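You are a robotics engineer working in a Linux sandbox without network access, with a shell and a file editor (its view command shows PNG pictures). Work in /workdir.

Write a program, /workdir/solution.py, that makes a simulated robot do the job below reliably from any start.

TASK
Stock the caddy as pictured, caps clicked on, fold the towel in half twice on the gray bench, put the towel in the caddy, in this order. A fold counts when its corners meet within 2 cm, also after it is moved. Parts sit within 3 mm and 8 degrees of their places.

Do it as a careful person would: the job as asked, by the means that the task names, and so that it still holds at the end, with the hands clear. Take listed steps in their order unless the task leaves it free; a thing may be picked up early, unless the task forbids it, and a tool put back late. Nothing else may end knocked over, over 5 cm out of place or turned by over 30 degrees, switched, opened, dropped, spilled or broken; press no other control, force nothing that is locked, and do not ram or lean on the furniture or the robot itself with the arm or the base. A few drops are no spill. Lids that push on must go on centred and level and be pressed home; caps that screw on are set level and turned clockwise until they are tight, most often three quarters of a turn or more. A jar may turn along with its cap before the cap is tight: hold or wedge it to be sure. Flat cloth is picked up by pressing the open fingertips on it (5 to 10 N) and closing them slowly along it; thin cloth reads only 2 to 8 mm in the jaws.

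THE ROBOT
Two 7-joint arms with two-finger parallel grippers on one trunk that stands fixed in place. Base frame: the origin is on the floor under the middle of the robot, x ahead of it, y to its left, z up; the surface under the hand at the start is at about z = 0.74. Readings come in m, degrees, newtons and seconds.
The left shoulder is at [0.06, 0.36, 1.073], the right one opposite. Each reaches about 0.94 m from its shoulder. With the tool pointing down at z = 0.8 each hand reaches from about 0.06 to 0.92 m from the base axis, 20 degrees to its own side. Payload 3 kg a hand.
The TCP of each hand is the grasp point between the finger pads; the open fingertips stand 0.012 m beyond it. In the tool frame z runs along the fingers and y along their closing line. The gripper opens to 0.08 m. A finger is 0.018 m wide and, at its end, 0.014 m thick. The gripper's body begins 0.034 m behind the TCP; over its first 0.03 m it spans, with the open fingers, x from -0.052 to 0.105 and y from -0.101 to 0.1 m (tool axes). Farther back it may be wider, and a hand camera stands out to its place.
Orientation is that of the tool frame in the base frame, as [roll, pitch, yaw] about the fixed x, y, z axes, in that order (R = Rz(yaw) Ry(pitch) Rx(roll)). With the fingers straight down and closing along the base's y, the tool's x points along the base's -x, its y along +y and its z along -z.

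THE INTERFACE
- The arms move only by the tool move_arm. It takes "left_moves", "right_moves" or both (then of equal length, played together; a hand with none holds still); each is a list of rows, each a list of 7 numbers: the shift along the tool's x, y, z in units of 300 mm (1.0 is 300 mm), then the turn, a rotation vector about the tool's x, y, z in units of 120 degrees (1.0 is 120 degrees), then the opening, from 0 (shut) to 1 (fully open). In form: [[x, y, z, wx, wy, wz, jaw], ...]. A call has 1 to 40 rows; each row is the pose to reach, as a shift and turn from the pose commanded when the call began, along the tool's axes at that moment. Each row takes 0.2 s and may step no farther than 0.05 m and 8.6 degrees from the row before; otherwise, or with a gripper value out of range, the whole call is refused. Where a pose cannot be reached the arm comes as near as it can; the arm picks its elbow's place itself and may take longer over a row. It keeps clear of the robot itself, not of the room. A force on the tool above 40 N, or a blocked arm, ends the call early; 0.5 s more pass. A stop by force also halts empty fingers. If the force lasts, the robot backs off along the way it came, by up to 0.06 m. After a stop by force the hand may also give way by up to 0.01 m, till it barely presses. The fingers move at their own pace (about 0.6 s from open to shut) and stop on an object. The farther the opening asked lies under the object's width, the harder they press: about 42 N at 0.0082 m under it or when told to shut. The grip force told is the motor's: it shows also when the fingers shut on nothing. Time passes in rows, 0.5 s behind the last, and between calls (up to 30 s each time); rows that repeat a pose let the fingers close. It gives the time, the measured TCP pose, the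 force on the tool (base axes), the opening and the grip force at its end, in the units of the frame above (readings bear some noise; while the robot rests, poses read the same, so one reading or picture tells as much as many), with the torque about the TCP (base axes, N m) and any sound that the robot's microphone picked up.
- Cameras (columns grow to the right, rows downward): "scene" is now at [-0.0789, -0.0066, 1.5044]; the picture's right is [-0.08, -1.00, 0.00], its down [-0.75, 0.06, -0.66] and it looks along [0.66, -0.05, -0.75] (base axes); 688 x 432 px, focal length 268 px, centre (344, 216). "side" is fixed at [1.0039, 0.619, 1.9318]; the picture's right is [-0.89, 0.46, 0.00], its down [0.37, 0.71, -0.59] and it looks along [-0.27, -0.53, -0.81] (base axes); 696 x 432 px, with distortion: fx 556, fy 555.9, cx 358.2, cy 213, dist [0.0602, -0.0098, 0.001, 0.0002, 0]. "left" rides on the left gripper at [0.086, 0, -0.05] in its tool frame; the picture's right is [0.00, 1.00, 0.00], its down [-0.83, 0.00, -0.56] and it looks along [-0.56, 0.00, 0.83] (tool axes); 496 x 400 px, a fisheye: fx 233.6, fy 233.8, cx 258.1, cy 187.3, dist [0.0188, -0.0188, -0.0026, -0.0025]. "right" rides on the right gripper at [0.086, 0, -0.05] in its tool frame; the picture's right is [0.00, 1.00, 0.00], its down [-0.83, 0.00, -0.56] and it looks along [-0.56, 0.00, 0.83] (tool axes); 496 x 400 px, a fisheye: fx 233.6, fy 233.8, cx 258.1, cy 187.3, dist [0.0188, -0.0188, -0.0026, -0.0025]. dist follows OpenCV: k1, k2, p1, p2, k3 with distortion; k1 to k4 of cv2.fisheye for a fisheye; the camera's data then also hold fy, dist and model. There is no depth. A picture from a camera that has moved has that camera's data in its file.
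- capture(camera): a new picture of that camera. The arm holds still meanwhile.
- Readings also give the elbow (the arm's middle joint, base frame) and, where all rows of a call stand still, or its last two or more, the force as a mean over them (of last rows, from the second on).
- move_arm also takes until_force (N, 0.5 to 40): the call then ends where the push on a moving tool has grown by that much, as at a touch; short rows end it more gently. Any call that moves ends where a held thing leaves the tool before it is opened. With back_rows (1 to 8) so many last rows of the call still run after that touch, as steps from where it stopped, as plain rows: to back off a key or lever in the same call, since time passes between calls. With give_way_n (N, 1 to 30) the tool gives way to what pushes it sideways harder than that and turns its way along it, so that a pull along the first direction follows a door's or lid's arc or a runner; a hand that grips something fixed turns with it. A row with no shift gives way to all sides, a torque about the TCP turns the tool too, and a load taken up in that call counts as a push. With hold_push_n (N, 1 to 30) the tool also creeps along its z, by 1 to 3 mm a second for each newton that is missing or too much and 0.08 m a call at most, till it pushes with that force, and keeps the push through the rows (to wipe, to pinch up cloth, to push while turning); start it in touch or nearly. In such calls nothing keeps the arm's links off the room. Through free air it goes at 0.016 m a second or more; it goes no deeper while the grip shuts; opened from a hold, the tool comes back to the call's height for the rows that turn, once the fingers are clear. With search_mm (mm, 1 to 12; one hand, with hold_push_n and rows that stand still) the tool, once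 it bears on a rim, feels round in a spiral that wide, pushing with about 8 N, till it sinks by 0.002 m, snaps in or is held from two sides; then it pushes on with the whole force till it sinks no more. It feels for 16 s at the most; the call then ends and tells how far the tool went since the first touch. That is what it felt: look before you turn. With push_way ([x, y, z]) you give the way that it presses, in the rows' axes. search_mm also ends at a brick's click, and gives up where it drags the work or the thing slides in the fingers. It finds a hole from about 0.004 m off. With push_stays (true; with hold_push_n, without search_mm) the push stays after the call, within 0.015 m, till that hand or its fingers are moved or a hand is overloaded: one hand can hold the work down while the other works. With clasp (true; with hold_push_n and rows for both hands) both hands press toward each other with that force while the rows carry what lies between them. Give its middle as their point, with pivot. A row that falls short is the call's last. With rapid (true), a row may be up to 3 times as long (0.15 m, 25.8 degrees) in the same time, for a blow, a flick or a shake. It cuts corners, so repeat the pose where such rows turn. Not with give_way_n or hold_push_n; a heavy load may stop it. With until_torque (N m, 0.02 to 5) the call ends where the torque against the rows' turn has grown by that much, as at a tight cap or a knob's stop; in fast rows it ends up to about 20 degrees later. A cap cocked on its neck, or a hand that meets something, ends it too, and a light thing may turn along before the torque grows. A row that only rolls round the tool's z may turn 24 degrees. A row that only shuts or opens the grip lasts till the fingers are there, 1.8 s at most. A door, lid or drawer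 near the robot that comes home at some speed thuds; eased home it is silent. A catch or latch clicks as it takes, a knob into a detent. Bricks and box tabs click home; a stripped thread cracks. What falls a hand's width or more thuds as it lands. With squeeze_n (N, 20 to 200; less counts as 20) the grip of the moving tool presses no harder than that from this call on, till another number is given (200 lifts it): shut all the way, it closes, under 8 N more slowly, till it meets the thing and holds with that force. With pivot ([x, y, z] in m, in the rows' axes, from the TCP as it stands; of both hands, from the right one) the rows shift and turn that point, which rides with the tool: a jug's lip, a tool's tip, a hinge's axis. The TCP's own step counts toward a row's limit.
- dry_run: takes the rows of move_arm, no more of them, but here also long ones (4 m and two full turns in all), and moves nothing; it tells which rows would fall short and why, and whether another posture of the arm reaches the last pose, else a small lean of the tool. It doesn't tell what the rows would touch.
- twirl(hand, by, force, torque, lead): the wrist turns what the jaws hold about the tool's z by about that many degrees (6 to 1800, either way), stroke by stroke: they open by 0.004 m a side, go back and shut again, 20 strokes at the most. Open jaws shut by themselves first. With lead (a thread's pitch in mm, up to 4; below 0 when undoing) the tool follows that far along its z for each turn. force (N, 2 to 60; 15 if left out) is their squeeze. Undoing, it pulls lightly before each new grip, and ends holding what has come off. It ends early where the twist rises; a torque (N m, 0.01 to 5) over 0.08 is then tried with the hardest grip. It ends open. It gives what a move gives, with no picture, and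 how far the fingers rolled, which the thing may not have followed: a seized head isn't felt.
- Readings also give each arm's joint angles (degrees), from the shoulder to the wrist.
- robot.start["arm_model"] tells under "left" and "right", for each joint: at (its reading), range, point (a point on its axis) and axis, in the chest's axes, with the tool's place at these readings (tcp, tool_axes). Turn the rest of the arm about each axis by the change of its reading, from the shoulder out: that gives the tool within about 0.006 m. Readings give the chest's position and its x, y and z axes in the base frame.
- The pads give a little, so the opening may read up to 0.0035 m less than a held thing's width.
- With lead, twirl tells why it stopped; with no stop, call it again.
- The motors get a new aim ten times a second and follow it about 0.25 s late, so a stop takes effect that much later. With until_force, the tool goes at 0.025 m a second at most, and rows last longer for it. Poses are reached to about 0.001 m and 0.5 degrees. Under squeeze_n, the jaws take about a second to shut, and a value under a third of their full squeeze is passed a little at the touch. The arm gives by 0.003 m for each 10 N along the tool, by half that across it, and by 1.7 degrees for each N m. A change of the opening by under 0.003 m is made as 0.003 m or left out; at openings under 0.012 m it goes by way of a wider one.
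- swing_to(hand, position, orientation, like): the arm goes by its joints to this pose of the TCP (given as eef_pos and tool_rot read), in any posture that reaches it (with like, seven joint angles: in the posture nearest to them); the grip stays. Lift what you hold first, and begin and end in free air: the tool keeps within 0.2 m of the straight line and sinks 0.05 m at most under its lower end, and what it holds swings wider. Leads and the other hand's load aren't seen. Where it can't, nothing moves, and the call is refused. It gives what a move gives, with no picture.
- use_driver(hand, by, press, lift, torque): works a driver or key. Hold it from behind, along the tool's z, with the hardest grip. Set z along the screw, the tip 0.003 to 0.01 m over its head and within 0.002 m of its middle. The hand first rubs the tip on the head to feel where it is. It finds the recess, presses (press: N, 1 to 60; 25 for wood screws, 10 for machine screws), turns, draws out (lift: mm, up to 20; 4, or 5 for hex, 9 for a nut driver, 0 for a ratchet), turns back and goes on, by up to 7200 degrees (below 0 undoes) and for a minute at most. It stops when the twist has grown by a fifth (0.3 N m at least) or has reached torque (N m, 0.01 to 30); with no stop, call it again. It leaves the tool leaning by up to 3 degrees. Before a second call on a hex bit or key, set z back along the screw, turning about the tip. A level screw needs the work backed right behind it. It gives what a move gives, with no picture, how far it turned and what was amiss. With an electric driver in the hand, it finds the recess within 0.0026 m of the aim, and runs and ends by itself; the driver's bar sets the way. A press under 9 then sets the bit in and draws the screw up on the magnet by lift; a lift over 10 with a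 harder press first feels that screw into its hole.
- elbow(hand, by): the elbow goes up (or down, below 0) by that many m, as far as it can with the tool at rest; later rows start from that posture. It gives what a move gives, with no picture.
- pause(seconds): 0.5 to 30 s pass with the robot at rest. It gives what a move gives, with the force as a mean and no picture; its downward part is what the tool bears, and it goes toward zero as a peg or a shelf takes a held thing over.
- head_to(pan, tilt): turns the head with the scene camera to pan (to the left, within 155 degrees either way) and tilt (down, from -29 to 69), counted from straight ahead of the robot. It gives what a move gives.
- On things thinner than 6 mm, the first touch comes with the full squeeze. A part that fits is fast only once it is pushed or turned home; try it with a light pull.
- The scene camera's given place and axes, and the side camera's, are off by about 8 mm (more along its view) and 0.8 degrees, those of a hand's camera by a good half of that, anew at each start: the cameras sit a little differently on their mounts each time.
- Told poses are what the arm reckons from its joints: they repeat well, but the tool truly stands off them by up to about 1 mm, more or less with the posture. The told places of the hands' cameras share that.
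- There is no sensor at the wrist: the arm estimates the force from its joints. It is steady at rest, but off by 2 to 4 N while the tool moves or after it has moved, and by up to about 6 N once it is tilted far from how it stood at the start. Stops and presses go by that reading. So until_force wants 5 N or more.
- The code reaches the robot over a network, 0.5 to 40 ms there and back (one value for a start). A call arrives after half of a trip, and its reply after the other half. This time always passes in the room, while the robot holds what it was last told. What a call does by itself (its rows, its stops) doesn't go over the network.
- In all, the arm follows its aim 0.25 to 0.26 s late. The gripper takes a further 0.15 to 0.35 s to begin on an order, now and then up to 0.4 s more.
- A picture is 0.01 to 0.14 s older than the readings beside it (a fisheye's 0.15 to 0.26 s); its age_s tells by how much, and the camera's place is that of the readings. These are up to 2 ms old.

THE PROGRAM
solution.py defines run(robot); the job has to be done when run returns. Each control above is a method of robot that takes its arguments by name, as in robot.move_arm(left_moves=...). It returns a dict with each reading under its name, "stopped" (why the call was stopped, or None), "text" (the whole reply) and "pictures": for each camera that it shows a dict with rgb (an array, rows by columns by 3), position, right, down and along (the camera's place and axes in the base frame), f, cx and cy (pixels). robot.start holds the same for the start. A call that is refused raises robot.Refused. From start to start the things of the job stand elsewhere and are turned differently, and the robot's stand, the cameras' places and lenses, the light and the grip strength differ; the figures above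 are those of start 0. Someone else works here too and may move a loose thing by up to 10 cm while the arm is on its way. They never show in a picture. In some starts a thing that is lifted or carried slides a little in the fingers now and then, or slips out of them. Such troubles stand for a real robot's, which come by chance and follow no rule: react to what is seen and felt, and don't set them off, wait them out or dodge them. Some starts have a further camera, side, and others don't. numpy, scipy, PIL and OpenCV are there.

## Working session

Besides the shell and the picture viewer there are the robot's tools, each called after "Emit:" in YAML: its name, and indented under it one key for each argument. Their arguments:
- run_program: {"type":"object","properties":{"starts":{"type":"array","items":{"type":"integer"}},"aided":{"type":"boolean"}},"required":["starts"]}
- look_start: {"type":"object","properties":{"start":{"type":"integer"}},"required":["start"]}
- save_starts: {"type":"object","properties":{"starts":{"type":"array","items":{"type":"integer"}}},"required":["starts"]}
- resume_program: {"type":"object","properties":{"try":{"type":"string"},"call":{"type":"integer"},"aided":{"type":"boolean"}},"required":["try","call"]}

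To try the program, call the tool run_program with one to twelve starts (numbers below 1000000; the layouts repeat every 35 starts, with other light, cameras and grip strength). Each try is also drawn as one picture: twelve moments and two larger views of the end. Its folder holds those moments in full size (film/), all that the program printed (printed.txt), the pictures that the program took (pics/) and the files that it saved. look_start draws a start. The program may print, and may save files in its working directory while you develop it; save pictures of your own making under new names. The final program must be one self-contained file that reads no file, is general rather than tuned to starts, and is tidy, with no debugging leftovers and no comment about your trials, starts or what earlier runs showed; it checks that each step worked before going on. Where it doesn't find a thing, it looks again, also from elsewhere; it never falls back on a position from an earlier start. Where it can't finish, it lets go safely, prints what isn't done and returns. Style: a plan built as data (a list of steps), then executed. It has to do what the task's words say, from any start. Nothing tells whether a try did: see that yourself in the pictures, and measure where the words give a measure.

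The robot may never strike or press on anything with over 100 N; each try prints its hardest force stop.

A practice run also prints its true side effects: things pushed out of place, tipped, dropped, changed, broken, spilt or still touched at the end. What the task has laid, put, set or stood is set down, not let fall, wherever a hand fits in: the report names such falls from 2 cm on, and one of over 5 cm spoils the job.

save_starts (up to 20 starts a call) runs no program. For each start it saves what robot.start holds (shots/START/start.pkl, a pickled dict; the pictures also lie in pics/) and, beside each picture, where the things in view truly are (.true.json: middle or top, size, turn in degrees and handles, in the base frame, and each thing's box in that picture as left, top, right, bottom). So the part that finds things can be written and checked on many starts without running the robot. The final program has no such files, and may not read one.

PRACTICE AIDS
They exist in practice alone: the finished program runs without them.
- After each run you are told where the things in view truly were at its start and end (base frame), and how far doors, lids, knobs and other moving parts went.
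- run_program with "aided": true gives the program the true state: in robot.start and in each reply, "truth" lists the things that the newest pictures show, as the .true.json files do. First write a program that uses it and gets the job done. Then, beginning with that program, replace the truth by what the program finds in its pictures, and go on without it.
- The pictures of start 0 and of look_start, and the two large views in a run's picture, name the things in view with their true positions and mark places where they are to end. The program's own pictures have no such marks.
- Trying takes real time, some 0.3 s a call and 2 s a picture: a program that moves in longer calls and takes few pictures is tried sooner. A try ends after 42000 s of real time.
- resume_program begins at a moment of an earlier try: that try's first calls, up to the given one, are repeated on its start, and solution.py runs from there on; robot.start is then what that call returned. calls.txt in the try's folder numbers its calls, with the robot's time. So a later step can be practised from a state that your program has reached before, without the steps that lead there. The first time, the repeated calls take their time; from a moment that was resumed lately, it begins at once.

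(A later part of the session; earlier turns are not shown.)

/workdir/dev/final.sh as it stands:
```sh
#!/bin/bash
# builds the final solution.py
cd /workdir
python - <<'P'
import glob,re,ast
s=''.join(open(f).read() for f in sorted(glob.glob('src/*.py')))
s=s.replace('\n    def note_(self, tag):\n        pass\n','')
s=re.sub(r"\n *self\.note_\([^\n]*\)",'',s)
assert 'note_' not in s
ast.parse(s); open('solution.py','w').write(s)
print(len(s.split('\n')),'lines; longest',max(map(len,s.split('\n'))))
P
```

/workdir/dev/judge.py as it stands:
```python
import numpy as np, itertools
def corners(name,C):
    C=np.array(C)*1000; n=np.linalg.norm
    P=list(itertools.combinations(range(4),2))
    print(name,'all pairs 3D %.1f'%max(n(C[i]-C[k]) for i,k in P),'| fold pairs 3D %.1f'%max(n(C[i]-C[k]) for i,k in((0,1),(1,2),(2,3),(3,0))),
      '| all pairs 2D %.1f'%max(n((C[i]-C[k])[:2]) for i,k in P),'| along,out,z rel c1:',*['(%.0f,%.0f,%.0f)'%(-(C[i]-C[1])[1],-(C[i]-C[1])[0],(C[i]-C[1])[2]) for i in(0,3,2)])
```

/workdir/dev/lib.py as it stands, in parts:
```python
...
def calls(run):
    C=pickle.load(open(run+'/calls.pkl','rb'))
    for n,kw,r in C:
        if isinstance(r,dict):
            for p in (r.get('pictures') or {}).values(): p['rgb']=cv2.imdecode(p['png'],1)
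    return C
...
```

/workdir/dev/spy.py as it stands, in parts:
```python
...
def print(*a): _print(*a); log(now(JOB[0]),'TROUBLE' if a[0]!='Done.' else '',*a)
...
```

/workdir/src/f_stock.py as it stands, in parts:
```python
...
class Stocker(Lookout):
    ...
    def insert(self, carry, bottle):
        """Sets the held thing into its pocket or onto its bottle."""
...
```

```bash
cd /workdir; dev/final.sh; cmp solution.py dev/final_075.py && echo "final restored"; grep -h -B3 -A2 "TROUBLE" runs/077_*/log.txt | cut -c1-220; echo; grep -h -i -E "40 N|overload|force on the tool (rose|was|passed|exceed)" runs/07[4-7]_*/log.txt runs/06[4-8]_*/log.txt | cut -c1-200 | head; python - <<'E'
def seq(f):
    L=[l.split() for l in open(f)]; t=0; out=[]
    for l in L:
        out.append('%s%s%.1f'%(l[0]+':' if int(l[0])%10==0 else '',l[3][0],float(l[1])-t)); t=float(l[1])
    return out
print(' '.join(seq('/workdir/runs/075_start1196/calls.txt')[-135:-55]))
print()
print(' '.join(seq('/workdir/runs/075_start1191/calls.txt')[-135:-55]))
E
```

```text
2062 lines; longest 120
final restored
#204 t352   around second cap e[0.3,-1.6,0.0] t0/0 ±0
#204 t352 PLAN second cap right LAST lean 0>0 goal tilt 0 open 22 at [0.0, 0.0, 7.0]
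    #210 pick q0.86 d[0.2,0.1,-0.1] 1.8° first cap e[0.5,-1.6,-0.1] t0/0
#213 t370 TROUBLE cap the cleaner bottle: the second cap is not in the grip
#244 t407 SURVEY polish bottle e[-1.6,0.4,0.9] t0/0 y-0±0 | cleaner bottle e[-0.6,-0.1,-0.1] t0/0 y1±1 | first cap e[-2.8,-0.1,0.2] t0/0 | second cap e[-0.6,-1.5,0.0] t0/0 | red block e[-0.5,-1.0,-0.8] t0/0 | blue block 
#253 t428   around second cap e[0.2,-1.0,0.0] t0/0 ±0
--
#74 t123 PLAN cleaner bottle left set_down lean 20>70 goal tilt 0 open 22 at [0.0, 0.0, 4.0]
    #80 pick q0.65 d[-2.6,-0.1,-0.1] 0.1° cleaner bottle e[-2.7,-0.4,-0.1] t90/90
  #85 t146 move_arm stopped in row 4 (left hand): the held thing left the tool
#87 t147 TROUBLE stock the cleaner bottle: the cleaner bottle is not in the grip
#118 t185 SURVEY polish bottle e[-1.2,0.3,-0.0] t0/0 y0±0 | cleaner bottle e[-0.4,-0.4,0.0] t90/90±0 | first cap e[-1.4,0.6,-0.6] t0/0 | second cap e[-0.8,-0.1,0.0] t180/180 | red block e[-0.9,0.6,-0.8] t0/0 | blue block
#118 t185 PLAN cleaner bottle left set_down lean 15>75 goal tilt 0 open 22 at [0.0, 0.0, 4.0]

  #219 t394 move_arm heard: snap | stopped in row 7 (right hand): the force on the tool passed its limit at 43 N (the readings are from after the stop)
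  #121 t212 move_arm stopped in row 13 (right hand): the force on the tool passed its limit at 46 N (the readings are from after the stop)
  #249 t460 move_arm stopped in row 12 (right hand): the force on the tool passed its limit at 40 N (the readings are from after the stop)
p1.0 c0.0 m6.5 p1.0 c0.0 m0.9 m3.1 m1.1 m1.1 260:m5.6 p1.0 c0.0 m1.8 p1.0 c0.0 m1.3 m3.0 m0.9 m1.5 270:m1.6 p1.0 c0.0 m4.1 p1.0 c0.0 m3.9 p1.0 c0.0 m3.4 280:d6.9 d0.0 d0.0 d0.1 d0.0 d0.0 m6.0 p1.0 c0.0 m1.4 290:m1.8 m2.0 m8.7 m2.5 m3.8 m2.9 m1.7 m1.3 m4.8 m4.1 300:s6.1 m0.7 m3.5 p1.0 c0.1 m3.6 p1.0 c0.0 m3.6 m4.3 310:p1.1 c0.0 m3.3 m2.5 m2.7 m3.7 m4.1 p1.0 c0.0 m2.2 320:m3.2 m1.9 m2.5 m4.7 m3.2 p1.0 c0.0 m3.7 p1.0 c0.0 330:m4.1

c0.1 m1.3 260:m3.3 m1.1 m1.6 m1.6 p1.0 c0.0 m4.1 p1.0 c0.1 m3.6 270:p1.0 c0.1 m5.9 m4.4 m1.1 m2.9 m1.6 m3.4 p1.0 c0.0 280:m3.6 p1.1 c0.0 m3.4 d5.8 d0.0 d0.1 d0.0 d0.0 d0.1 290:d0.0 d0.1 d0.0 m5.2 p1.0 c0.0 m1.4 m1.8 m1.9 m9.3 300:m2.6 m3.7 m2.9 m1.8 m1.4 m4.8 m3.5 s5.0 m0.7 m3.6 310:p1.0 c0.0 m3.7 p1.0 c0.0 m3.4 m5.0 p1.0 c0.1 m3.3 320:m2.4 m2.8 m4.2 m3.9 p1.0 c0.1 m2.4 m2.7 m2.0 m3.2 330:m5.0 m3.4 p1.0 c0.0 m3.7 p1.0 c0.1 m3.6
```

```bash
cd /workdir && grep -B3 -A2 "passed its limit" runs/07[4-7]_*/log.txt runs/06[4-8]_*/log.txt | cut -c6-210; python dev/tr.py 077_start1196 206 216 2>/dev/null | cut -c1-220 || true; cat dev/tr.py | head -20
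```

```text
074_start1185/log.txt-    #216 grip g0.03 d[0.2,-0.1,-2.0] 3.7° guess e[0.5,0.1,-0.9] t0/0 w 0.0248
074_start1185/log.txt-    #216 insert q0.53 d[0.1,0.5,-0.2] 0.1° cleaner bottle e[0.4,-0.1,0.2] t0/0 y0
074_start1185/log.txt-  #218 t393 move_arm stopped in row 9 (right hand): TOUCH; 
074_start1185/log.txt:  #219 t394 move_arm heard: snap | stopped in row 7 (right hand): the force on the tool passed its limit at 43 N (the readings are from after the stop)
074_start1185/log.txt-#221 t398   let go
074_start1185/log.txt-#221 t398 PLAN red block right LAST lean 10>10 goal tilt 0 open 22 at [0.5, -0.0, 23.0]

068_start1153/log.txt-    #116 follow_caddy q0.94 d[0.1,0.2,0.1] 0.2° caddy e[-0.2,0.2,0.7] t0/0
068_start1153/log.txt-    #119 grip g-0.01 d[-1.9,0.4,0.2] 1.3° guess e[-0.3,-0.1,0.0] t0/0 y-1 w 0.034
068_start1153/log.txt-    #119 insert q0.94 d[0.2,0.2,0.1] 0.1° caddy e[-0.0,0.4,0.8] t0/0
068_start1153/log.txt:  #121 t212 move_arm stopped in row 13 (right hand): the force on the tool passed its limit at 46 N (the readings are from after the stop)
068_start1153/log.txt-#123 t214   let go
068_start1153/log.txt-    #126 follow_caddy q0.89 d[-0.5,0.9,0.1] 0.2° caddy e[-0.5,1.3,0.9] t0/0

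068_start1153/log.txt-    #244 follow_caddy q0.96 d[-0.0,1.1,-0.1] 0.1° caddy e[-0.2,0.6,1.2] t0/0
068_start1153/log.txt-    #247 grip g0.00 d[-3.0,-0.3,-0.6] 3.3° guess e[0.4,-0.3,-0.1] t0/0 w 0.0241
068_start1153/log.txt-    #247 insert q0.97 d[-0.1,-0.2,-0.0] 0.0° caddy e[-0.3,0.4,1.2] t0/0
068_start1153/log.txt:  #249 t460 move_arm stopped in row 12 (right hand): the force on the tool passed its limit at 40 N (the readings are from after the stop)
068_start1153/log.txt-#251 t463   let go
068_start1153/log.txt-    #254 follow_caddy q0.92 d[-0.0,-1.1,-0.0] 0.1° caddy e[-0.3,-0.7,1.1] t0/0
import sys,pickle,numpy as np,glob
np.set_printoptions(precision=4,suppress=True,linewidth=220)
run=glob.glob('/workdir/runs/%s*start%s'%tuple(sys.argv[1].split('/')))[0]
C=pickle.load(open(run+'/calls.pkl','rb')); a,b=map(int,sys.argv[2:4]); name=sys.argv[4] if len(sys.argv)>4 else None
for i,(n,kw,r) in enumerate(C):
    if not a<=i<=b: continue
    if not isinstance(r,dict): print(i,n,r); continue
    hs=[h for h in('left','right') if h+'_moves' in kw]
    o={k:v for k,v in kw.items() if not k.endswith('moves')}
    s=''
    for h in hs: s+=' %s n%d %s %s F%s w%.4f g%.0f'%(h[0],len(kw[h+'_moves']),r[h+'_eef_pos'],r[h+'_tool_rot'],r[h+'_force'],r[h+'_gripper_width'],r[h+'_gripper_force'])
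    if n=='capture' and name: s+=' '.join(str((t['centre'],t['yaw'],t['tilt'])) for t in r.get('truth') or [] if name in t['name'] and 'centre' in t and 'yaw' in t)
    print(i,'t%.1f'%r.get('time',0),n if n!='move_arm' else '',o or '',s.replace(', ',','),(r.get('stopped') or '')[:70])
```

```bash
cd /workdir && python dev/tr.py 077/1196 207 216 cap | cut -c1-240; python dev/tr.py 068/1153 120 123 | cut -c1-200;  python dev/tr.py 068/1153 248 250 | cut -c1-200
```

```text
207 t358.1    l n1 [0.3801,0.5005,1.0501] [-179.8,0.1,120.0] F[0.6,-2.3,0.6] w0.0799 g0 
208 t363.8    r n23 [0.4447,0.2574,0.858] [-179.8,0.3,-82.4] F[-1.6,-0.1,-0.1] w0.0484 g0 
209 t364.8 pause {'seconds': 0.5}  
210 t0.0 capture {'camera': 'right'} ([0.442,0.258,0.748],143.0,0) ([0.38,-0.462,0.83],31.0,0) 
211 t365.8    r n2 [0.4428,0.2562,0.8196] [180.0,-0.3,-80.6] F[-1.2,0.4,0.7] w0.0484 g0 
212 t368.9  {'until_force': 9}  r n3 [0.4421,0.2571,0.7551] [-179.9,0.2,-80.6] F[-1.0,1.0,0.1] w0.0484 g0 
213 t370.5  {'squeeze_n': 200}  r n3 [0.4433,0.256,0.7552] [-179.9,0.2,-80.6] F[-1.3,0.3,-0.4] w0.0000 g30 
214 t372.6    r n8 [0.4434,0.2562,0.93] [-179.9,0.2,-80.6] F[-0.4,0.6,-0.8] w0.0000 g30 
215 t377.7    l n17 [0.4757,0.0848,0.9562] [180.0,-9.6,180.0] F[1.4,-0.7,-0.8] w0.0799 g0 r n17 [0.4746,-0.2548,0.9563] [180.0,-10.1,179.8] F[-0.9,0.6,-0.1] w0.0799 g0 
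216 t378.7 pause {'seconds': 0.5}  
120 t208.5  {'until_force': 15}  r n2 [0.3293,-0.3109,0.8276] [-179.9,-14.9,-120.2] F[-0.5,2.8,-0.9] w0.0340 g32 
121 t211.8  {'until_force': 6}  r n13 [0.3303,-0.3109,0.8058] [-180.0,-14.9,-120.2] F[-1.2,1.6,2.9] w0.0340 g32 stopped in row 13 (right hand): the force on the tool passed its limit
122 t212.9    r n1 [0.3303,-0.3108,0.8058] [-180.0,-14.9,-120.2] F[-0.5,1.9,0.7] w0.0459 g0 
123 t214.5    r n5 [0.3305,-0.3103,0.8764] [-179.9,-14.8,-120.2] F[0.8,0.8,1.3] w0.0459 g0 
248 t456.8  {'until_force': 15}  r n2 [0.3291,-0.4892,0.8166] [179.7,-9.6,90.2] F[0.2,0.3,0.8] w0.0241 g32 
249 t460.0  {'until_force': 6}  r n12 [0.3293,-0.4896,0.7945] [-179.9,-10.0,89.9] F[-0.6,2.0,-0.4] w0.0241 g32 stopped in row 12 (right hand): the force on the tool passed its limit
250 t461.1    r n1 [0.3293,-0.4896,0.7946] [-179.9,-10.0,89.9] F[-0.7,2.0,-0.2] w0.0340 g0 
```

Emit:
run_program:
  starts: [1202,1203,1204,1205,1206,1207,1208,1209,1210,1211,1212,1213]

```text
start 1202: the program ran to its end; ended at 846 s after 513 calls; force stops 0; side effects: none; picture: runs/078_start1202/film.png
truly, at the start (base frame, m): polish bottle middle [0.664, 0.086, 0.758], turned 93.0 degrees; cleaner bottle middle [0.537, 0.08, 0.795], turned -91.0 degrees; red buffing block middle [0.551, 0.181, 0.752], turned -173.0 degrees; blue buffing block middle [0.534, -0.059, 0.752], turned -153.0 degrees; black bottle cap middle [0.449, 0.06, 0.76], turned 0.0 degrees; black bottle cap middle [0.573, -0.017, 0.76], turned 101.0 degrees; towel middle [0.517, -0.27, 0.741], its own corners [[0.343, -0.091, 0.741], [0.342, -0.433, 0.741], [0.683, -0.443, 0.741], [0.684, -0.099, 0.741]], 100% lying open; gray bench top [0.697, -0.27, 0.74], turned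 90.0 degrees; caddy top [0.531, -0.6, 0.746], turned -90.0 degrees; care goods board middle [0.474, 0.059, 0.746], turned -89.0 degrees; caddy middle [0.502, -0.6, 0.752], turned -90.0 degrees; towel tub middle [0.765, 0.184, 0.77], turned -94.0 degrees
truly, at the end (base frame, m): polish bottle middle [0.38, -0.512, 0.789], turned -89.0 degrees; cleaner bottle middle [0.38, -0.569, 0.789], turned -88.0 degrees; red buffing block middle [0.38, -0.629, 0.776], turned 90.0 degrees; blue buffing block middle [0.379, -0.687, 0.776], turned -90.0 degrees; black bottle cap middle [0.38, -0.569, 0.83], turned -109.0 degrees; black bottle cap middle [0.38, -0.512, 0.83], turned 119.0 degrees; towel middle [0.484, -0.271, 0.745], its own corners [[0.553, -0.316, 0.754], [0.413, -0.418, 0.741], [0.403, -0.422, 0.742], [0.546, -0.312, 0.744]], 41% lying open; gray bench top [0.697, -0.27, 0.74], turned 90.0 degrees; caddy top [0.531, -0.599, 0.746], turned -90.0 degrees; care goods board middle [0.474, 0.059, 0.746], turned -89.0 degrees; caddy middle [0.502, -0.599, 0.752], turned -90.0 degrees
cap the cleaner bottle: the second cap is not in the grip
stock the red block: the red block is not in the grip
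stock the red block: the red block is not in the grip
fold it in half again: the hands fall short
fold it in half again: the towel does not lie folded in half
fold it in half again: the towel does not lie folded in half
fold it in half again: the towel does not lie folded in half
Not done: fold it in half again, find the caddy again, slide the towel next to the caddy, stroke it flat, line it up with the caddy, draw it into the caddy, lay it flat in the bay

start 1203: the program ran to its end; ended at 822 s after 446 calls; force stops 0; side effects: none; picture: runs/078_start1203/film.png
truly, at the start (base frame, m): polish bottle middle [0.513, 0.22, 0.795], turned -97.0 degrees; cleaner bottle middle [0.474, 0.136, 0.795], turned 110.0 degrees; red buffing block middle [0.479, 0.306, 0.752], turned 144.0 degrees; blue buffing block middle [0.397, 0.137, 0.782], turned 156.0 degrees; black bottle cap middle [0.435, 0.202, 0.76], turned 160.0 degrees; black bottle cap middle [0.328, 0.145, 0.76], turned 169.0 degrees; towel middle [0.467, -0.121, 0.741], its own corners [[0.293, 0.059, 0.741], [0.292, -0.283, 0.741], [0.633, -0.293, 0.741], [0.634, 0.05, 0.741]], 100% lying open; gray bench top [0.647, -0.12, 0.74], turned 90.0 degrees; caddy top [0.481, -0.45, 0.746], turned -90.0 degrees; caddy middle [0.452, -0.45, 0.752], turned -90.0 degrees; care goods board middle [0.428, 0.19, 0.746], turned -97.0 degrees; towel tub middle [0.619, 0.384, 0.77], turned -98.0 degrees; care kit leaflet middle [0.791, -0.201, 0.873], turned -93.0 degrees
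truly, at the end (base frame, m): polish bottle middle [0.329, -0.362, 0.789], turned -90.0 degrees; cleaner bottle middle [0.33, -0.42, 0.789], turned -89.0 degrees; red buffing block middle [0.329, -0.48, 0.776], turned -90.0 degrees; blue buffing block middle [0.33, -0.538, 0.776], turned 90.0 degrees; black bottle cap middle [0.33, -0.42, 0.83], turned 49.0 degrees; black bottle cap middle [0.329, -0.362, 0.83], turned 142.0 degrees; towel middle [0.481, -0.455, 0.751], its own corners [[0.397, -0.381, 0.76], [0.403, -0.379, 0.747], [0.403, -0.369, 0.748], [0.403, -0.37, 0.752]], 27% lying open; gray bench top [0.647, -0.12, 0.74], turned 90.0 degrees; caddy top [0.481, -0.45, 0.746], turned -90.0 degrees; caddy middle [0.452, -0.45, 0.752], turned -90.0 degrees; towel tub middle [0.619, 0.384, 0.77], turned -98.0 degrees; care kit leaflet middle [0.791, -0.201, 0.873], turned -93.0 degrees; care goods board middle [0.428, 0.19, 0.746], turned -97.0 degrees
stock the red block: the red block does not go in
Done.

start 1204: the program ran to its end; ended at 804 s after 416 calls; force stops 0; side effects: none; picture: runs/078_start1204/film.png
truly, at the start (base frame, m): polish bottle middle [0.532, 0.217, 0.795], turned 83.0 degrees; cleaner bottle middle [0.62, 0.242, 0.795], turned -33.0 degrees; red buffing block middle [0.512, 0.166, 0.782], turned -172.0 degrees; blue buffing block middle [0.541, 0.098, 0.782], turned -124.0 degrees; black bottle cap middle [0.384, 0.226, 0.753], turned -98.0 degrees; black bottle cap middle [0.402, 0.147, 0.76], turned 61.0 degrees; towel middle [0.567, -0.17, 0.741], its own corners [[0.393, 0.009, 0.741], [0.392, -0.333, 0.741], [0.733, -0.343, 0.741], [0.734, 0.001, 0.741]], 100% lying open; gray bench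 top [0.747, -0.17, 0.74], turned 90.0 degrees; caddy top [0.581, -0.5, 0.746], turned -90.0 degrees; caddy middle [0.552, -0.5, 0.752], turned -90.0 degrees; care goods board middle [0.52, 0.175, 0.746], turned -96.0 degrees; towel tub middle [0.786, 0.319, 0.77], turned -101.0 degrees; care kit leaflet middle [0.889, -0.224, 0.873], turned -96.0 degrees
truly, at the end (base frame, m): polish bottle middle [0.43, -0.413, 0.789], turned -89.0 degrees; cleaner bottle middle [0.429, -0.471, 0.789], turned -92.0 degrees; red buffing block middle [0.429, -0.531, 0.776], turned -90.0 degrees; blue buffing block middle [0.43, -0.588, 0.776], turned -90.0 degrees; black bottle cap middle [0.429, -0.471, 0.83], turned 128.0 degrees; black bottle cap middle [0.43, -0.413, 0.83], turned 44.0 degrees; towel middle [0.579, -0.5, 0.751], its own corners [[0.496, -0.423, 0.76], [0.502, -0.421, 0.747], [0.504, -0.414, 0.748], [0.502, -0.415, 0.751]], 27% lying open; gray bench top [0.747, -0.17, 0.74], turned 90.0 degrees; caddy top [0.581, -0.5, 0.746], turned -90.0 degrees; caddy middle [0.552, -0.5, 0.752], turned -90.0 degrees; care kit leaflet middle [0.889, -0.224, 0.873], turned -96.0 degrees
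Done.

start 1205: the program ran to its end; ended at 828 s after 463 calls; force stops 0; side effects: none; picture: runs/078_start1205/film.png
truly, at the start (base frame, m): polish bottle middle [0.624, 0.138, 0.795], turned -124.0 degrees; cleaner bottle middle [0.495, 0.158, 0.795], turned 26.0 degrees; red buffing block middle [0.66, 0.25, 0.782], turned -178.0 degrees; blue buffing block middle [0.735, 0.159, 0.752], turned 38.0 degrees; black bottle cap middle [0.517, 0.272, 0.76], turned 113.0 degrees; black bottle cap middle [0.471, 0.221, 0.76], turned 92.0 degrees; towel middle [0.617, -0.121, 0.741], its own corners [[0.443, 0.059, 0.741], [0.442, -0.283, 0.741], [0.783, -0.293, 0.741], [0.784, 0.05, 0.741]], 100% lying open; gray bench top [0.797, -0.12, 0.74], turned 90.0 degrees; caddy top [0.631, -0.45, 0.746], turned -90.0 degrees; care goods board middle [0.577, 0.219, 0.746], turned -94.0 degrees; caddy middle [0.602, -0.45, 0.752], turned -90.0 degrees; towel tub middle [0.851, 0.394, 0.77], turned -95.0 degrees
truly, at the end (base frame, m): polish bottle middle [0.48, -0.363, 0.789], turned -88.0 degrees; cleaner bottle middle [0.48, -0.42, 0.789], turned -91.0 degrees; red buffing block middle [0.479, -0.48, 0.776], turned -90.0 degrees; blue buffing block middle [0.48, -0.538, 0.776], turned -90.0 degrees; black bottle cap middle [0.48, -0.42, 0.83], turned 54.0 degrees; black bottle cap middle [0.48, -0.363, 0.83], turned 33.0 degrees; towel middle [0.631, -0.45, 0.751], its own corners [[0.55, -0.373, 0.757], [0.553, -0.369, 0.747], [0.554, -0.364, 0.748], [0.559, -0.366, 0.753]], 27% lying open; gray bench top [0.797, -0.12, 0.74], turned 90.0 degrees; caddy top [0.631, -0.45, 0.746], turned -90.0 degrees; caddy middle [0.602, -0.45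, 0.752], turned -90.0 degrees
cap the polish bottle: the first cap is not in the grip
stock the blue block: something is in the way to the blue block
Done.

start 1206: the program ran to its end; ended at 756 s after 393 calls; force stops 0; side effects: none; picture: runs/078_start1206/film.png
truly, at the start (base frame, m): polish bottle middle [0.585, 0.128, 0.795], turned -67.0 degrees; cleaner bottle middle [0.532, 0.054, 0.795], turned -122.0 degrees; red buffing block middle [0.656, 0.044, 0.752], turned 85.0 degrees; blue buffing block middle [0.528, 0.12, 0.782], turned 103.0 degrees; black bottle cap middle [0.348, 0.007, 0.748], turned -6.0 degrees; black bottle cap middle [0.369, 0.195, 0.753], turned 5.0 degrees; towel middle [0.517, -0.221, 0.741], its own corners [[0.343, -0.041, 0.741], [0.342, -0.383, 0.741], [0.683, -0.393, 0.741], [0.684, -0.05, 0.741]], 100% lying open; gray bench top [0.697, -0.22, 0.74], turned 90.0 degrees; caddy top [0.531, -0.55, 0.746], turned -90.0 degrees; caddy middle [0.502, -0.55, 0.752], turned -90.0 degrees; care goods board middle [0.478, 0.096, 0.746], turned -88.0 degrees; towel tub middle [0.585, 0.296, 0.77], turned -91.0 degrees
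truly, at the end (base frame, m): polish bottle middle [0.379, -0.462, 0.789], turned -91.0 degrees; cleaner bottle middle [0.379, -0.521, 0.789], turned -89.0 degrees; red buffing block middle [0.379, -0.579, 0.776], turned -90.0 degrees; blue buffing block middle [0.38, -0.639, 0.776], turned 90.0 degrees; black bottle cap middle [0.379, -0.521, 0.83], turned -27.0 degrees; black bottle cap middle [0.379, -0.462, 0.83], turned -66.0 degrees; towel middle [0.53, -0.55, 0.751], its own corners [[0.459, -0.472, 0.762], [0.446, -0.467, 0.747], [0.451, -0.462, 0.748], [0.462, -0.465, 0.751]], 28% lying open; gray bench top [0.697, -0.22, 0.74], turned 90.0 degrees; caddy top [0.531, -0.55, 0.746], turned -90.0 degrees; caddy middle [0.502, -0.55, 0.752], turned -90.0 degrees; towel tub middle [0.585, 0.296, 0.77], turned -91.0 degrees; care kit leaflet middle [0.849, -0.322, 0.873], turned -100.0 degrees
fold it in half again: the hands fall short
Done.

start 1207: the program ran to its end; ended at 712 s after 363 calls; force stops 0; side effects: none; picture: runs/078_start1207/film.png
truly, at the start (base frame, m): polish bottle middle [0.59, 0.251, 0.795], turned 155.0 degrees; cleaner bottle middle [0.58, 0.124, 0.795], turned 169.0 degrees; red buffing block middle [0.431, 0.175, 0.782], turned -173.0 degrees; blue buffing block middle [0.512, 0.173, 0.782], turned -78.0 degrees; black bottle cap middle [0.389, 0.261, 0.76], turned 54.0 degrees; black bottle cap middle [0.39, 0.1, 0.753], turned -4.0 degrees; towel middle [0.517, -0.12, 0.741], its own corners [[0.343, 0.059, 0.741], [0.342, -0.283, 0.741], [0.683, -0.293, 0.741], [0.684, 0.051, 0.741]], 100% lying open; gray bench top [0.697, -0.12, 0.74], turned 90.0 degrees; caddy top [0.531, -0.45,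 0.746], turned -90.0 degrees; care goods board middle [0.477, 0.2, 0.746], turned -90.0 degrees; caddy middle [0.502, -0.45, 0.752], turned -90.0 degrees; towel tub middle [0.646, 0.414, 0.77], turned -90.0 degrees
truly, at the end (base frame, m): polish bottle middle [0.379, -0.361, 0.789], turned -91.0 degrees; cleaner bottle middle [0.379, -0.419, 0.789], turned -92.0 degrees; red buffing block middle [0.38, -0.48, 0.776], turned 90.0 degrees; blue buffing block middle [0.38, -0.538, 0.776], turned -90.0 degrees; black bottle cap middle [0.379, -0.361, 0.83], turned -34.0 degrees; black bottle cap middle [0.379, -0.419, 0.83], turned 37.0 degrees; towel middle [0.533, -0.45, 0.751], its own corners [[0.451, -0.37, 0.76], [0.452, -0.375, 0.747], [0.453, -0.368, 0.749], [0.452, -0.366, 0.751]], 26% lying open; gray bench top [0.697, -0.12, 0.74], turned 90.0 degrees; caddy top [0.531, -0.45, 0.746], turned -90.0 degrees; caddy middle [0.502, -0.45, 0.752], turned -90.0 degrees; towel tub middle [0.646, 0.414, 0.77], turned -90.0 degrees; care goods board middle [0.477, 0.2, 0.746], turned -90.0 degrees
Done.

start 1208: the program ran to its end; ended at 1060 s after 600 calls; force stops 2, the hardest at 52 N; side effects: none; picture: runs/078_start1208/film.png
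truly, at the start (base frame, m): polish bottle middle [0.623, 0.257, 0.758], turned -90.0 degrees; cleaner bottle middle [0.372, 0.037, 0.759], turned -179.0 degrees; red buffing block middle [0.459, 0.216, 0.782], turned 16.0 degrees; blue buffing block middle [0.432, 0.277, 0.782], turned 131.0 degrees; black bottle cap middle [0.29, 0.211, 0.753], turned 88.0 degrees; black bottle cap middle [0.505, 0.168, 0.76], turned 138.0 degrees; towel middle [0.467, -0.12, 0.741], its own corners [[0.293, 0.059, 0.741], [0.292, -0.283, 0.741], [0.633, -0.293, 0.741], [0.634, 0.051, 0.741]], 100% lying open; gray bench top [0.647, -0.12, 0.74], turned 90.0 degrees; caddy top [0.481, -0.45, 0.746], turned -90.0 degrees; caddy middle [0.452, -0.45, 0.752], turned -90.0 degrees; care goods board middle [0.427, 0.2, 0.746], turned -90.0 degrees; towel tub middle [0.653, 0.407, 0.77], turned -87.0 degrees; care kit leaflet middle [0.834, -0.194, 0.873], turned -97.0 degrees
truly, at the end (base frame, m): polish bottle middle [0.329, -0.362, 0.789], turned -90.0 degrees; cleaner bottle middle [0.33, -0.42, 0.789], turned -91.0 degrees; red buffing block middle [0.329, -0.48, 0.776], turned -90.0 degrees; blue buffing block middle [0.33, -0.539, 0.776], turned 90.0 degrees; black bottle cap middle [0.33, -0.42, 0.83], turned -90.0 degrees; black bottle cap middle [0.329, -0.362, 0.83], turned -2.0 degrees; towel middle [0.48, -0.452, 0.751], its own corners [[0.397, -0.375, 0.759], [0.402, -0.379, 0.747], [0.401, -0.369, 0.749], [0.398, -0.368, 0.75]], 27% lying open; gray bench top [0.647, -0.12, 0.74], turned 90.0 degrees; caddy top [0.481, -0.45, 0.746], turned -90.0 degrees; caddy middle [0.452, -0.45, 0.752], turned -90.0 degrees; towel tub middle [0.653, 0.407, 0.77], turned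 -87.0 degrees; care goods board middle [0.427, 0.2, 0.746], turned -90.0 degrees
cap the cleaner bottle: the second cap is not in sight
stock the red block: the red block does not go in
Done.

start 1209: the program ran to its end; ended at 810 s after 451 calls; force stops 0; side effects: none; picture: runs/078_start1209/film.png
truly, at the start (base frame, m): polish bottle middle [0.458, 0.134, 0.795], turned 104.0 degrees; cleaner bottle middle [0.646, 0.091, 0.795], turned 28.0 degrees; red buffing block middle [0.539, 0.216, 0.752], turned -174.0 degrees; blue buffing block middle [0.566, 0.066, 0.782], turned -96.0 degrees; black bottle cap middle [0.412, 0.087, 0.76], turned 22.0 degrees; black bottle cap middle [0.451, 0.054, 0.76], turned 113.0 degrees; towel middle [0.567, -0.22, 0.741], its own corners [[0.393, -0.041, 0.741], [0.392, -0.383, 0.741], [0.733, -0.393, 0.741], [0.734, -0.049, 0.741]], 100% lying open; gray bench top [0.747, -0.22, 0.74], turned 90.0 degrees; caddy top [0.581, -0.55, 0.746], turned -90.0 degrees; caddy middle [0.552, -0.55, 0.752], turned -90.0 degrees; care goods board middle [0.525, 0.078, 0.746], turned -71.0 degrees; care kit leaflet middle [0.924, -0.201, 0.873], turned -82.0 degrees; towel tub middle [0.746, 0.298, 0.77], turned -98.0 degrees
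truly, at the end (base frame, m): polish bottle middle [0.43, -0.461, 0.789], turned -90.0 degrees; cleaner bottle middle [0.429, -0.52, 0.789], turned -89.0 degrees; red buffing block middle [0.429, -0.581, 0.776], turned -90.0 degrees; blue buffing block middle [0.429, -0.638, 0.776], turned 90.0 degrees; black bottle cap middle [0.43, -0.461, 0.83], turned 38.0 degrees; black bottle cap middle [0.429, -0.52, 0.83], turned 106.0 degrees; towel middle [0.582, -0.551, 0.751], its own corners [[0.506, -0.475, 0.761], [0.497, -0.476, 0.747], [0.499, -0.468, 0.748], [0.506, -0.468, 0.752]], 26% lying open; gray bench top [0.747, -0.22, 0.74], turned 90.0 degrees; caddy top [0.581, -0.55, 0.746], turned -90.0 degrees; caddy middle [0.552, -0.55, 0.752], turned -90.0 degrees
stock the red block: the red block is not in the grip
stock the blue block: the blue block is not in the grip
Done.

start 1210: the program ran to its end; ended at 676 s after 354 calls; force stops 0; side effects: none; picture: runs/078_start1210/film.png
truly, at the start (base frame, m): polish bottle middle [0.573, 0.31, 0.795], turned 170.0 degrees; cleaner bottle middle [0.566, 0.185, 0.795], turned -50.0 degrees; red buffing block middle [0.622, 0.287, 0.782], turned -108.0 degrees; blue buffing block middle [0.505, 0.193, 0.782], turned -127.0 degrees; black bottle cap middle [0.464, 0.264, 0.76], turned -95.0 degrees; black bottle cap middle [0.428, 0.18, 0.76], turned -155.0 degrees; towel middle [0.567, -0.071, 0.741], its own corners [[0.393, 0.109, 0.741], [0.392, -0.233, 0.741], [0.733, -0.243, 0.741], [0.734, 0.1, 0.741]], 100% lying open; gray bench top [0.747, -0.07, 0.74], turned 90.0 degrees; caddy top [0.581, -0.4, 0.746], turned -90.0 degrees; care goods board middle [0.523, 0.244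, 0.746], turned -94.0 degrees; caddy middle [0.552, -0.4, 0.752], turned -90.0 degrees; towel tub middle [0.816, 0.407, 0.77], turned -100.0 degrees
truly, at the end (base frame, m): polish bottle middle [0.43, -0.312, 0.789], turned -89.0 degrees; cleaner bottle middle [0.43, -0.369, 0.789], turned -90.0 degrees; red buffing block middle [0.428, -0.431, 0.776], turned -90.0 degrees; blue buffing block middle [0.43, -0.488, 0.776], turned -90.0 degrees; black bottle cap middle [0.43, -0.369, 0.83], turned -3.0 degrees; black bottle cap middle [0.43, -0.312, 0.83], turned -115.0 degrees; towel middle [0.582, -0.402, 0.751], its own corners [[0.503, -0.325, 0.759], [0.499, -0.322, 0.747], [0.5, -0.316, 0.749], [0.512, -0.32, 0.752]], 28% lying open; gray bench top [0.747, -0.07, 0.74], turned 90.0 degrees; caddy top [0.581, -0.4, 0.746], turned -90.0 degrees; caddy middle [0.552, -0.4, 0.752], turned -90.0 degrees; care goods board middle [0.523, 0.244, 0.746], turned -94.0 degrees
Done.

start 1211: the program ran to its end; ended at 831 s after 467 calls; force stops 3, the hardest at 40 N; side effects: none; picture: runs/078_start1211/film.png
truly, at the start (base frame, m): polish bottle middle [0.456, 0.285, 0.795], turned -171.0 degrees; cleaner bottle middle [0.526, 0.227, 0.795], turned -155.0 degrees; red buffing block middle [0.635, 0.286, 0.752], turned 112.0 degrees; blue buffing block middle [0.41, 0.26, 0.782], turned 111.0 degrees; black bottle cap middle [0.555, 0.343, 0.76], turned 122.0 degrees; black bottle cap middle [0.38, 0.314, 0.76], turned 120.0 degrees; towel middle [0.517, -0.071, 0.741], its own corners [[0.343, 0.109, 0.741], [0.342, -0.233, 0.741], [0.683, -0.243, 0.741], [0.684, 0.1, 0.741]], 100% lying open; gray bench top [0.697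, -0.07, 0.74], turned 90.0 degrees; caddy top [0.531, -0.4, 0.746], turned -90.0 degrees; care kit leaflet middle [0.855, -0.105, 0.873], turned -97.0 degrees; caddy middle [0.502, -0.4, 0.752], turned -90.0 degrees; care goods board middle [0.472, 0.258, 0.746], turned -81.0 degrees; towel tub middle [0.767, 0.415, 0.77], turned -107.0 degrees
truly, at the end (base frame, m): polish bottle middle [0.379, -0.311, 0.789], turned -91.0 degrees; cleaner bottle middle [0.379, -0.37, 0.789], turned -91.0 degrees; red buffing block middle [0.379, -0.43, 0.776], turned 90.0 degrees; blue buffing block middle [0.379, -0.488, 0.776], turned 90.0 degrees; black bottle cap middle [0.379, -0.311, 0.83], turned -65.0 degrees; black bottle cap middle [0.379, -0.37, 0.83], turned 35.0 degrees; towel middle [0.529, -0.402, 0.751], its own corners [[0.446, -0.33, 0.76], [0.447, -0.327, 0.748], [0.449, -0.321, 0.748], [0.452, -0.317, 0.752]], 27% lying open; gray bench top [0.697, -0.07, 0.74], turned 90.0 degrees; caddy top [0.531, -0.4, 0.746], turned -90.0 degrees; caddy middle [0.502, -0.4, 0.752], turned -90.0 degrees; care goods board middle [0.472, 0.258, 0.746], turned -81.0 degrees
stock the red block: the red block does not go in
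Done.

start 1212: the program ran to its end; ended at 764 s after 424 calls; force stops 0; side effects: none; picture: runs/078_start1212/film.png
truly, at the start (base frame, m): polish bottle middle [0.315, 0.101, 0.795], turned 27.0 degrees; cleaner bottle middle [0.509, 0.025, 0.795], turned -60.0 degrees; red buffing block middle [0.319, -0.018, 0.782], turned -61.0 degrees; blue buffing block middle [0.407, -0.075, 0.753], turned 34.0 degrees; black bottle cap middle [0.431, -0.032, 0.748], turned -163.0 degrees; black bottle cap middle [0.453, 0.016, 0.76], turned -100.0 degrees; towel middle [0.467, -0.27, 0.741], its own corners [[0.295, -0.09, 0.741], [0.292, -0.433, 0.741], [0.633, -0.443, 0.741], [0.634, -0.099, 0.741]], 100% lying open; gray bench top [0.647, -0.27, 0.74], turned 90.0 degrees; caddy top [0.481, -0.6, 0.746], turned -90.0 degrees; care goods board middle [0.393, 0.058, 0.746], turned -84.0 degrees; caddy middle [0.452, -0.6, 0.752], turned -90.0 degrees; care kit leaflet middle [0.841, -0.276, 0.873], turned -82.0 degrees; towel tub middle [0.669, 0.213, 0.77], turned -99.0 degrees
truly, at the end (base frame, m): polish bottle middle [0.329, -0.512, 0.789], turned -91.0 degrees; cleaner bottle middle [0.329, -0.569, 0.789], turned -88.0 degrees; red buffing block middle [0.329, -0.63, 0.776], turned -90.0 degrees; blue buffing block middle [0.33, -0.688, 0.776], turned 90.0 degrees; black bottle cap middle [0.329, -0.569, 0.83], turned 15.0 degrees; black bottle cap middle [0.329, -0.512, 0.83], turned 128.0 degrees; towel middle [0.481, -0.604, 0.751], its own corners [[0.399, -0.526, 0.757], [0.401, -0.533, 0.747], [0.401, -0.524, 0.749], [0.403, -0.515, 0.751]], 27% lying open; gray bench top [0.647, -0.27, 0.74], turned 90.0 degrees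; caddy top [0.481, -0.6, 0.746], turned -90.0 degrees; caddy middle [0.452, -0.6, 0.752], turned -90.0 degrees
cap the polish bottle: the first cap is not in the grip
fold it in half again: the hands fall short
Done.

start 1213: the program ran to its end; ended at 692 s after 350 calls; force stops 0; side effects: none; picture: runs/078_start1213/film.png
truly, at the start (base frame, m): polish bottle middle [0.622, 0.133, 0.795], turned -174.0 degrees; cleaner bottle middle [0.689, 0.03, 0.758], turned 95.0 degrees; red buffing block middle [0.465, 0.055, 0.782], turned -6.0 degrees; blue buffing block middle [0.465, 0.178, 0.752], turned 171.0 degrees; black bottle cap middle [0.485, -0.038, 0.754], turned -169.0 degrees; black bottle cap middle [0.577, 0.046, 0.76], turned -121.0 degrees; towel middle [0.567, -0.27, 0.741], its own corners [[0.393, -0.091, 0.741], [0.392, -0.433, 0.741], [0.733, -0.443, 0.741], [0.734, -0.099, 0.741]], 100% lying open; gray bench top [0.747, -0.27, 0.74], turned 90.0 degrees; caddy top [0.581, -0.6, 0.746], turned -90.0 degrees; care goods board middle [0.513, 0.056, 0.746], turned -85.0 degrees; caddy middle [0.552, -0.6, 0.752], turned -90.0 degrees
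truly, at the end (base frame, m): polish bottle middle [0.43, -0.512, 0.789], turned -91.0 degrees; cleaner bottle middle [0.429, -0.57, 0.789], turned -91.0 degrees; red buffing block middle [0.43, -0.629, 0.776], turned -90.0 degrees; blue buffing block middle [0.43, -0.688, 0.776], turned 90.0 degrees; black bottle cap middle [0.429, -0.57, 0.83], turned -84.0 degrees; black bottle cap middle [0.43, -0.512, 0.83], turned 109.0 degrees; towel middle [0.58, -0.6, 0.751], its own corners [[0.502, -0.521, 0.756], [0.5, -0.515, 0.747], [0.501, -0.513, 0.749], [0.51, -0.516, 0.751]], 27% lying open; gray bench top [0.747, -0.27, 0.74], turned 90.0 degrees; caddy top [0.581, -0.6, 0.746], turned -90.0 degrees; caddy middle [0.552, -0.6, 0.752], turned -90.0 degrees
truly, parts that move: brown carton left bottom flap turns from 90 (shut) to 0 (open) degrees: 0 at the start, 0 to 0 on the way, 0 at the end; brown carton front bottom flap turns from 90 (shut) to 0 (open) degrees: 0 at the start, 0 to 0 on the way, 0 at the end; brown carton back bottom flap turns from 90 (shut) to 0 (open) degrees: 0 at the start, 0 to 0 on the way, 0 at the end; brown carton right bottom flap turns from 90 (shut) to 0 (open) degrees: -0 at the start, -0 to -0 on the way, -0 at the end
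Done.
```

```bash
cd /workdir && python - <<'E'
import sys; sys.path.insert(0,'/workdir/dev')
from judge import corners
D={1203:[[0.397, -0.381, 0.76], [0.403, -0.379, 0.747], [0.403, -0.369, 0.748], [0.403, -0.37, 0.752]],
1204:[[0.496, -0.423, 0.76], [0.502, -0.421, 0.747], [0.504, -0.414, 0.748], [0.502, -0.415, 0.751]],
1205:[[0.55, -0.373, 0.757], [0.553, -0.369, 0.747], [0.554, -0.364, 0.748], [0.559, -0.366, 0.753]],
1206:[[0.459, -0.472, 0.762], [0.446, -0.467, 0.747], [0.451, -0.462, 0.748], [0.462, -0.465, 0.751]],
1207:[[0.451, -0.37, 0.76], [0.452, -0.375, 0.747], [0.453, -0.368, 0.749], [0.452, -0.366, 0.751]],
1208:[[0.397, -0.375, 0.759], [0.402, -0.379, 0.747], [0.401, -0.369, 0.749], [0.398, -0.368, 0.75]],
1209:[[0.506, -0.475, 0.761], [0.497, -0.476, 0.747], [0.499, -0.468, 0.748], [0.506, -0.468, 0.752]],
1210:[[0.503, -0.325, 0.759], [0.499, -0.322, 0.747], [0.5, -0.316, 0.749], [0.512, -0.32, 0.752]],
1211:[[0.446, -0.33, 0.76], [0.447, -0.327, 0.748], [0.449, -0.321, 0.748], [0.452, -0.317, 0.752]],
1212:[[0.399, -0.526, 0.757], [0.401, -0.533, 0.747], [0.401, -0.524, 0.749], [0.403, -0.515, 0.751]],
1213:[[0.502, -0.521, 0.756], [0.5, -0.515, 0.747], [0.501, -0.513, 0.749], [0.51, -0.516, 0.751]]}
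for k,C in D.items(): corners(k,C)
E
tail -75 runs/078_start1202/calls.txt | awk '{printf "%s:%s%s ", $1, substr($4,1,1), $2}'; echo; ls runs/078_start1202/pics | tail -30 | tr '\n' ' '
```

```text
1203 all pairs 3D 18.0 | fold pairs 3D 14.9 | all pairs 2D 13.4 | along,out,z rel c1: (2,6,13) (-9,-0,5) (-10,-0,1)
1204 all pairs 3D 17.0 | fold pairs 3D 14.5 | all pairs 2D 12.0 | along,out,z rel c1: (2,6,13) (-6,-0,4) (-7,-2,1)
1205 all pairs 3D 13.3 | fold pairs 3D 12.1 | all pairs 2D 11.4 | along,out,z rel c1: (4,3,10) (-3,-6,6) (-5,-1,1)
1206 all pairs 3D 20.5 | fold pairs 3D 20.5 | all pairs 2D 16.1 | along,out,z rel c1: (5,-13,15) (-2,-16,4) (-5,-5,1)
1207 all pairs 3D 14.0 | fold pairs 3D 14.0 | all pairs 2D 9.0 | along,out,z rel c1: (-5,1,13) (-9,-0,4) (-7,-1,2)
1208 all pairs 3D 13.6 | fold pairs 3D 13.6 | all pairs 2D 11.7 | along,out,z rel c1: (-4,5,12) (-11,4,3) (-10,1,2)
1209 all pairs 3D 16.7 | fold pairs 3D 16.7 | all pairs 2D 12.0 | along,out,z rel c1: (-1,-9,14) (-8,-9,5) (-8,-2,1)
1210 all pairs 3D 14.1 | fold pairs 3D 13.0 | all pairs 2D 13.2 | along,out,z rel c1: (3,-4,12) (-2,-13,5) (-6,-1,2)
1211 all pairs 3D 16.4 | fold pairs 3D 16.4 | all pairs 2D 14.3 | along,out,z rel c1: (3,1,12) (-10,-5,4) (-6,-2,0)
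1212 all pairs 3D 18.5 | fold pairs 3D 13.2 | all pairs 2D 18.1 | along,out,z rel c1: (-7,2,10) (-18,-2,4) (-9,-0,2)
1213 all pairs 3D 11.0 | fold pairs 3D 11.0 | all pairs 2D 10.0 | along,out,z rel c1: (6,-2,9) (1,-10,4) (-2,-1,2)
439:d722.8 440:d722.8 441:d722.8 442:d722.8 443:d722.9 444:d722.9 445:d722.9 446:d722.9 447:d723.0 448:d723.0 449:d723.0 450:d723.0 451:d723.0 452:d723.1 453:m728.4 454:p729.4 455:c729.4 456:m730.8 457:m732.7 458:m734.5 459:m742.2 460:m744.7 461:m748.4 462:m751.3 463:m753.0 464:m755.9 465:m760.6 466:m763.5 467:s765.8 468:m766.5 469:m769.3 470:p770.3 471:c770.3 472:m773.9 473:p774.9 474:c774.9 475:m778.3 476:m783.2 477:p784.3 478:c784.3 479:m788.0 480:m790.3 481:m793.1 482:m796.8 483:m797.9 484:m798.6 485:m799.3 486:m800.2 487:m801.1 488:m802.7 489:m804.4 490:m807.8 491:m809.1 492:m809.8 493:m810.5 494:m812.4 495:m817.5 496:m821.3 497:p822.3 498:c822.3 499:m826.1 500:p827.1 501:c827.1 502:m831.0 503:p832.0 504:c832.0 505:m835.8 506:p836.8 507:c836.8 508:m840.6 509:p841.6 510:c841.6 511:m845.5 512:p846.5 513:c846.5 
457_right.json 457_right.png 460_right.json 460_right.png 468_right.json 468_right.png 471_right.json 471_right.png 474_right.json 474_right.png 502_right.json 502_right.png 519_right.json 519_right.png 522_right.json 522_right.png 527_right.json 527_right.png 547_right.json 547_right.png 551_right.json 551_right.png 554_right.json 554_right.png 557_right.json 557_right.png 560_right.json 560_right.png 563_right.json 563_right.png 
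```

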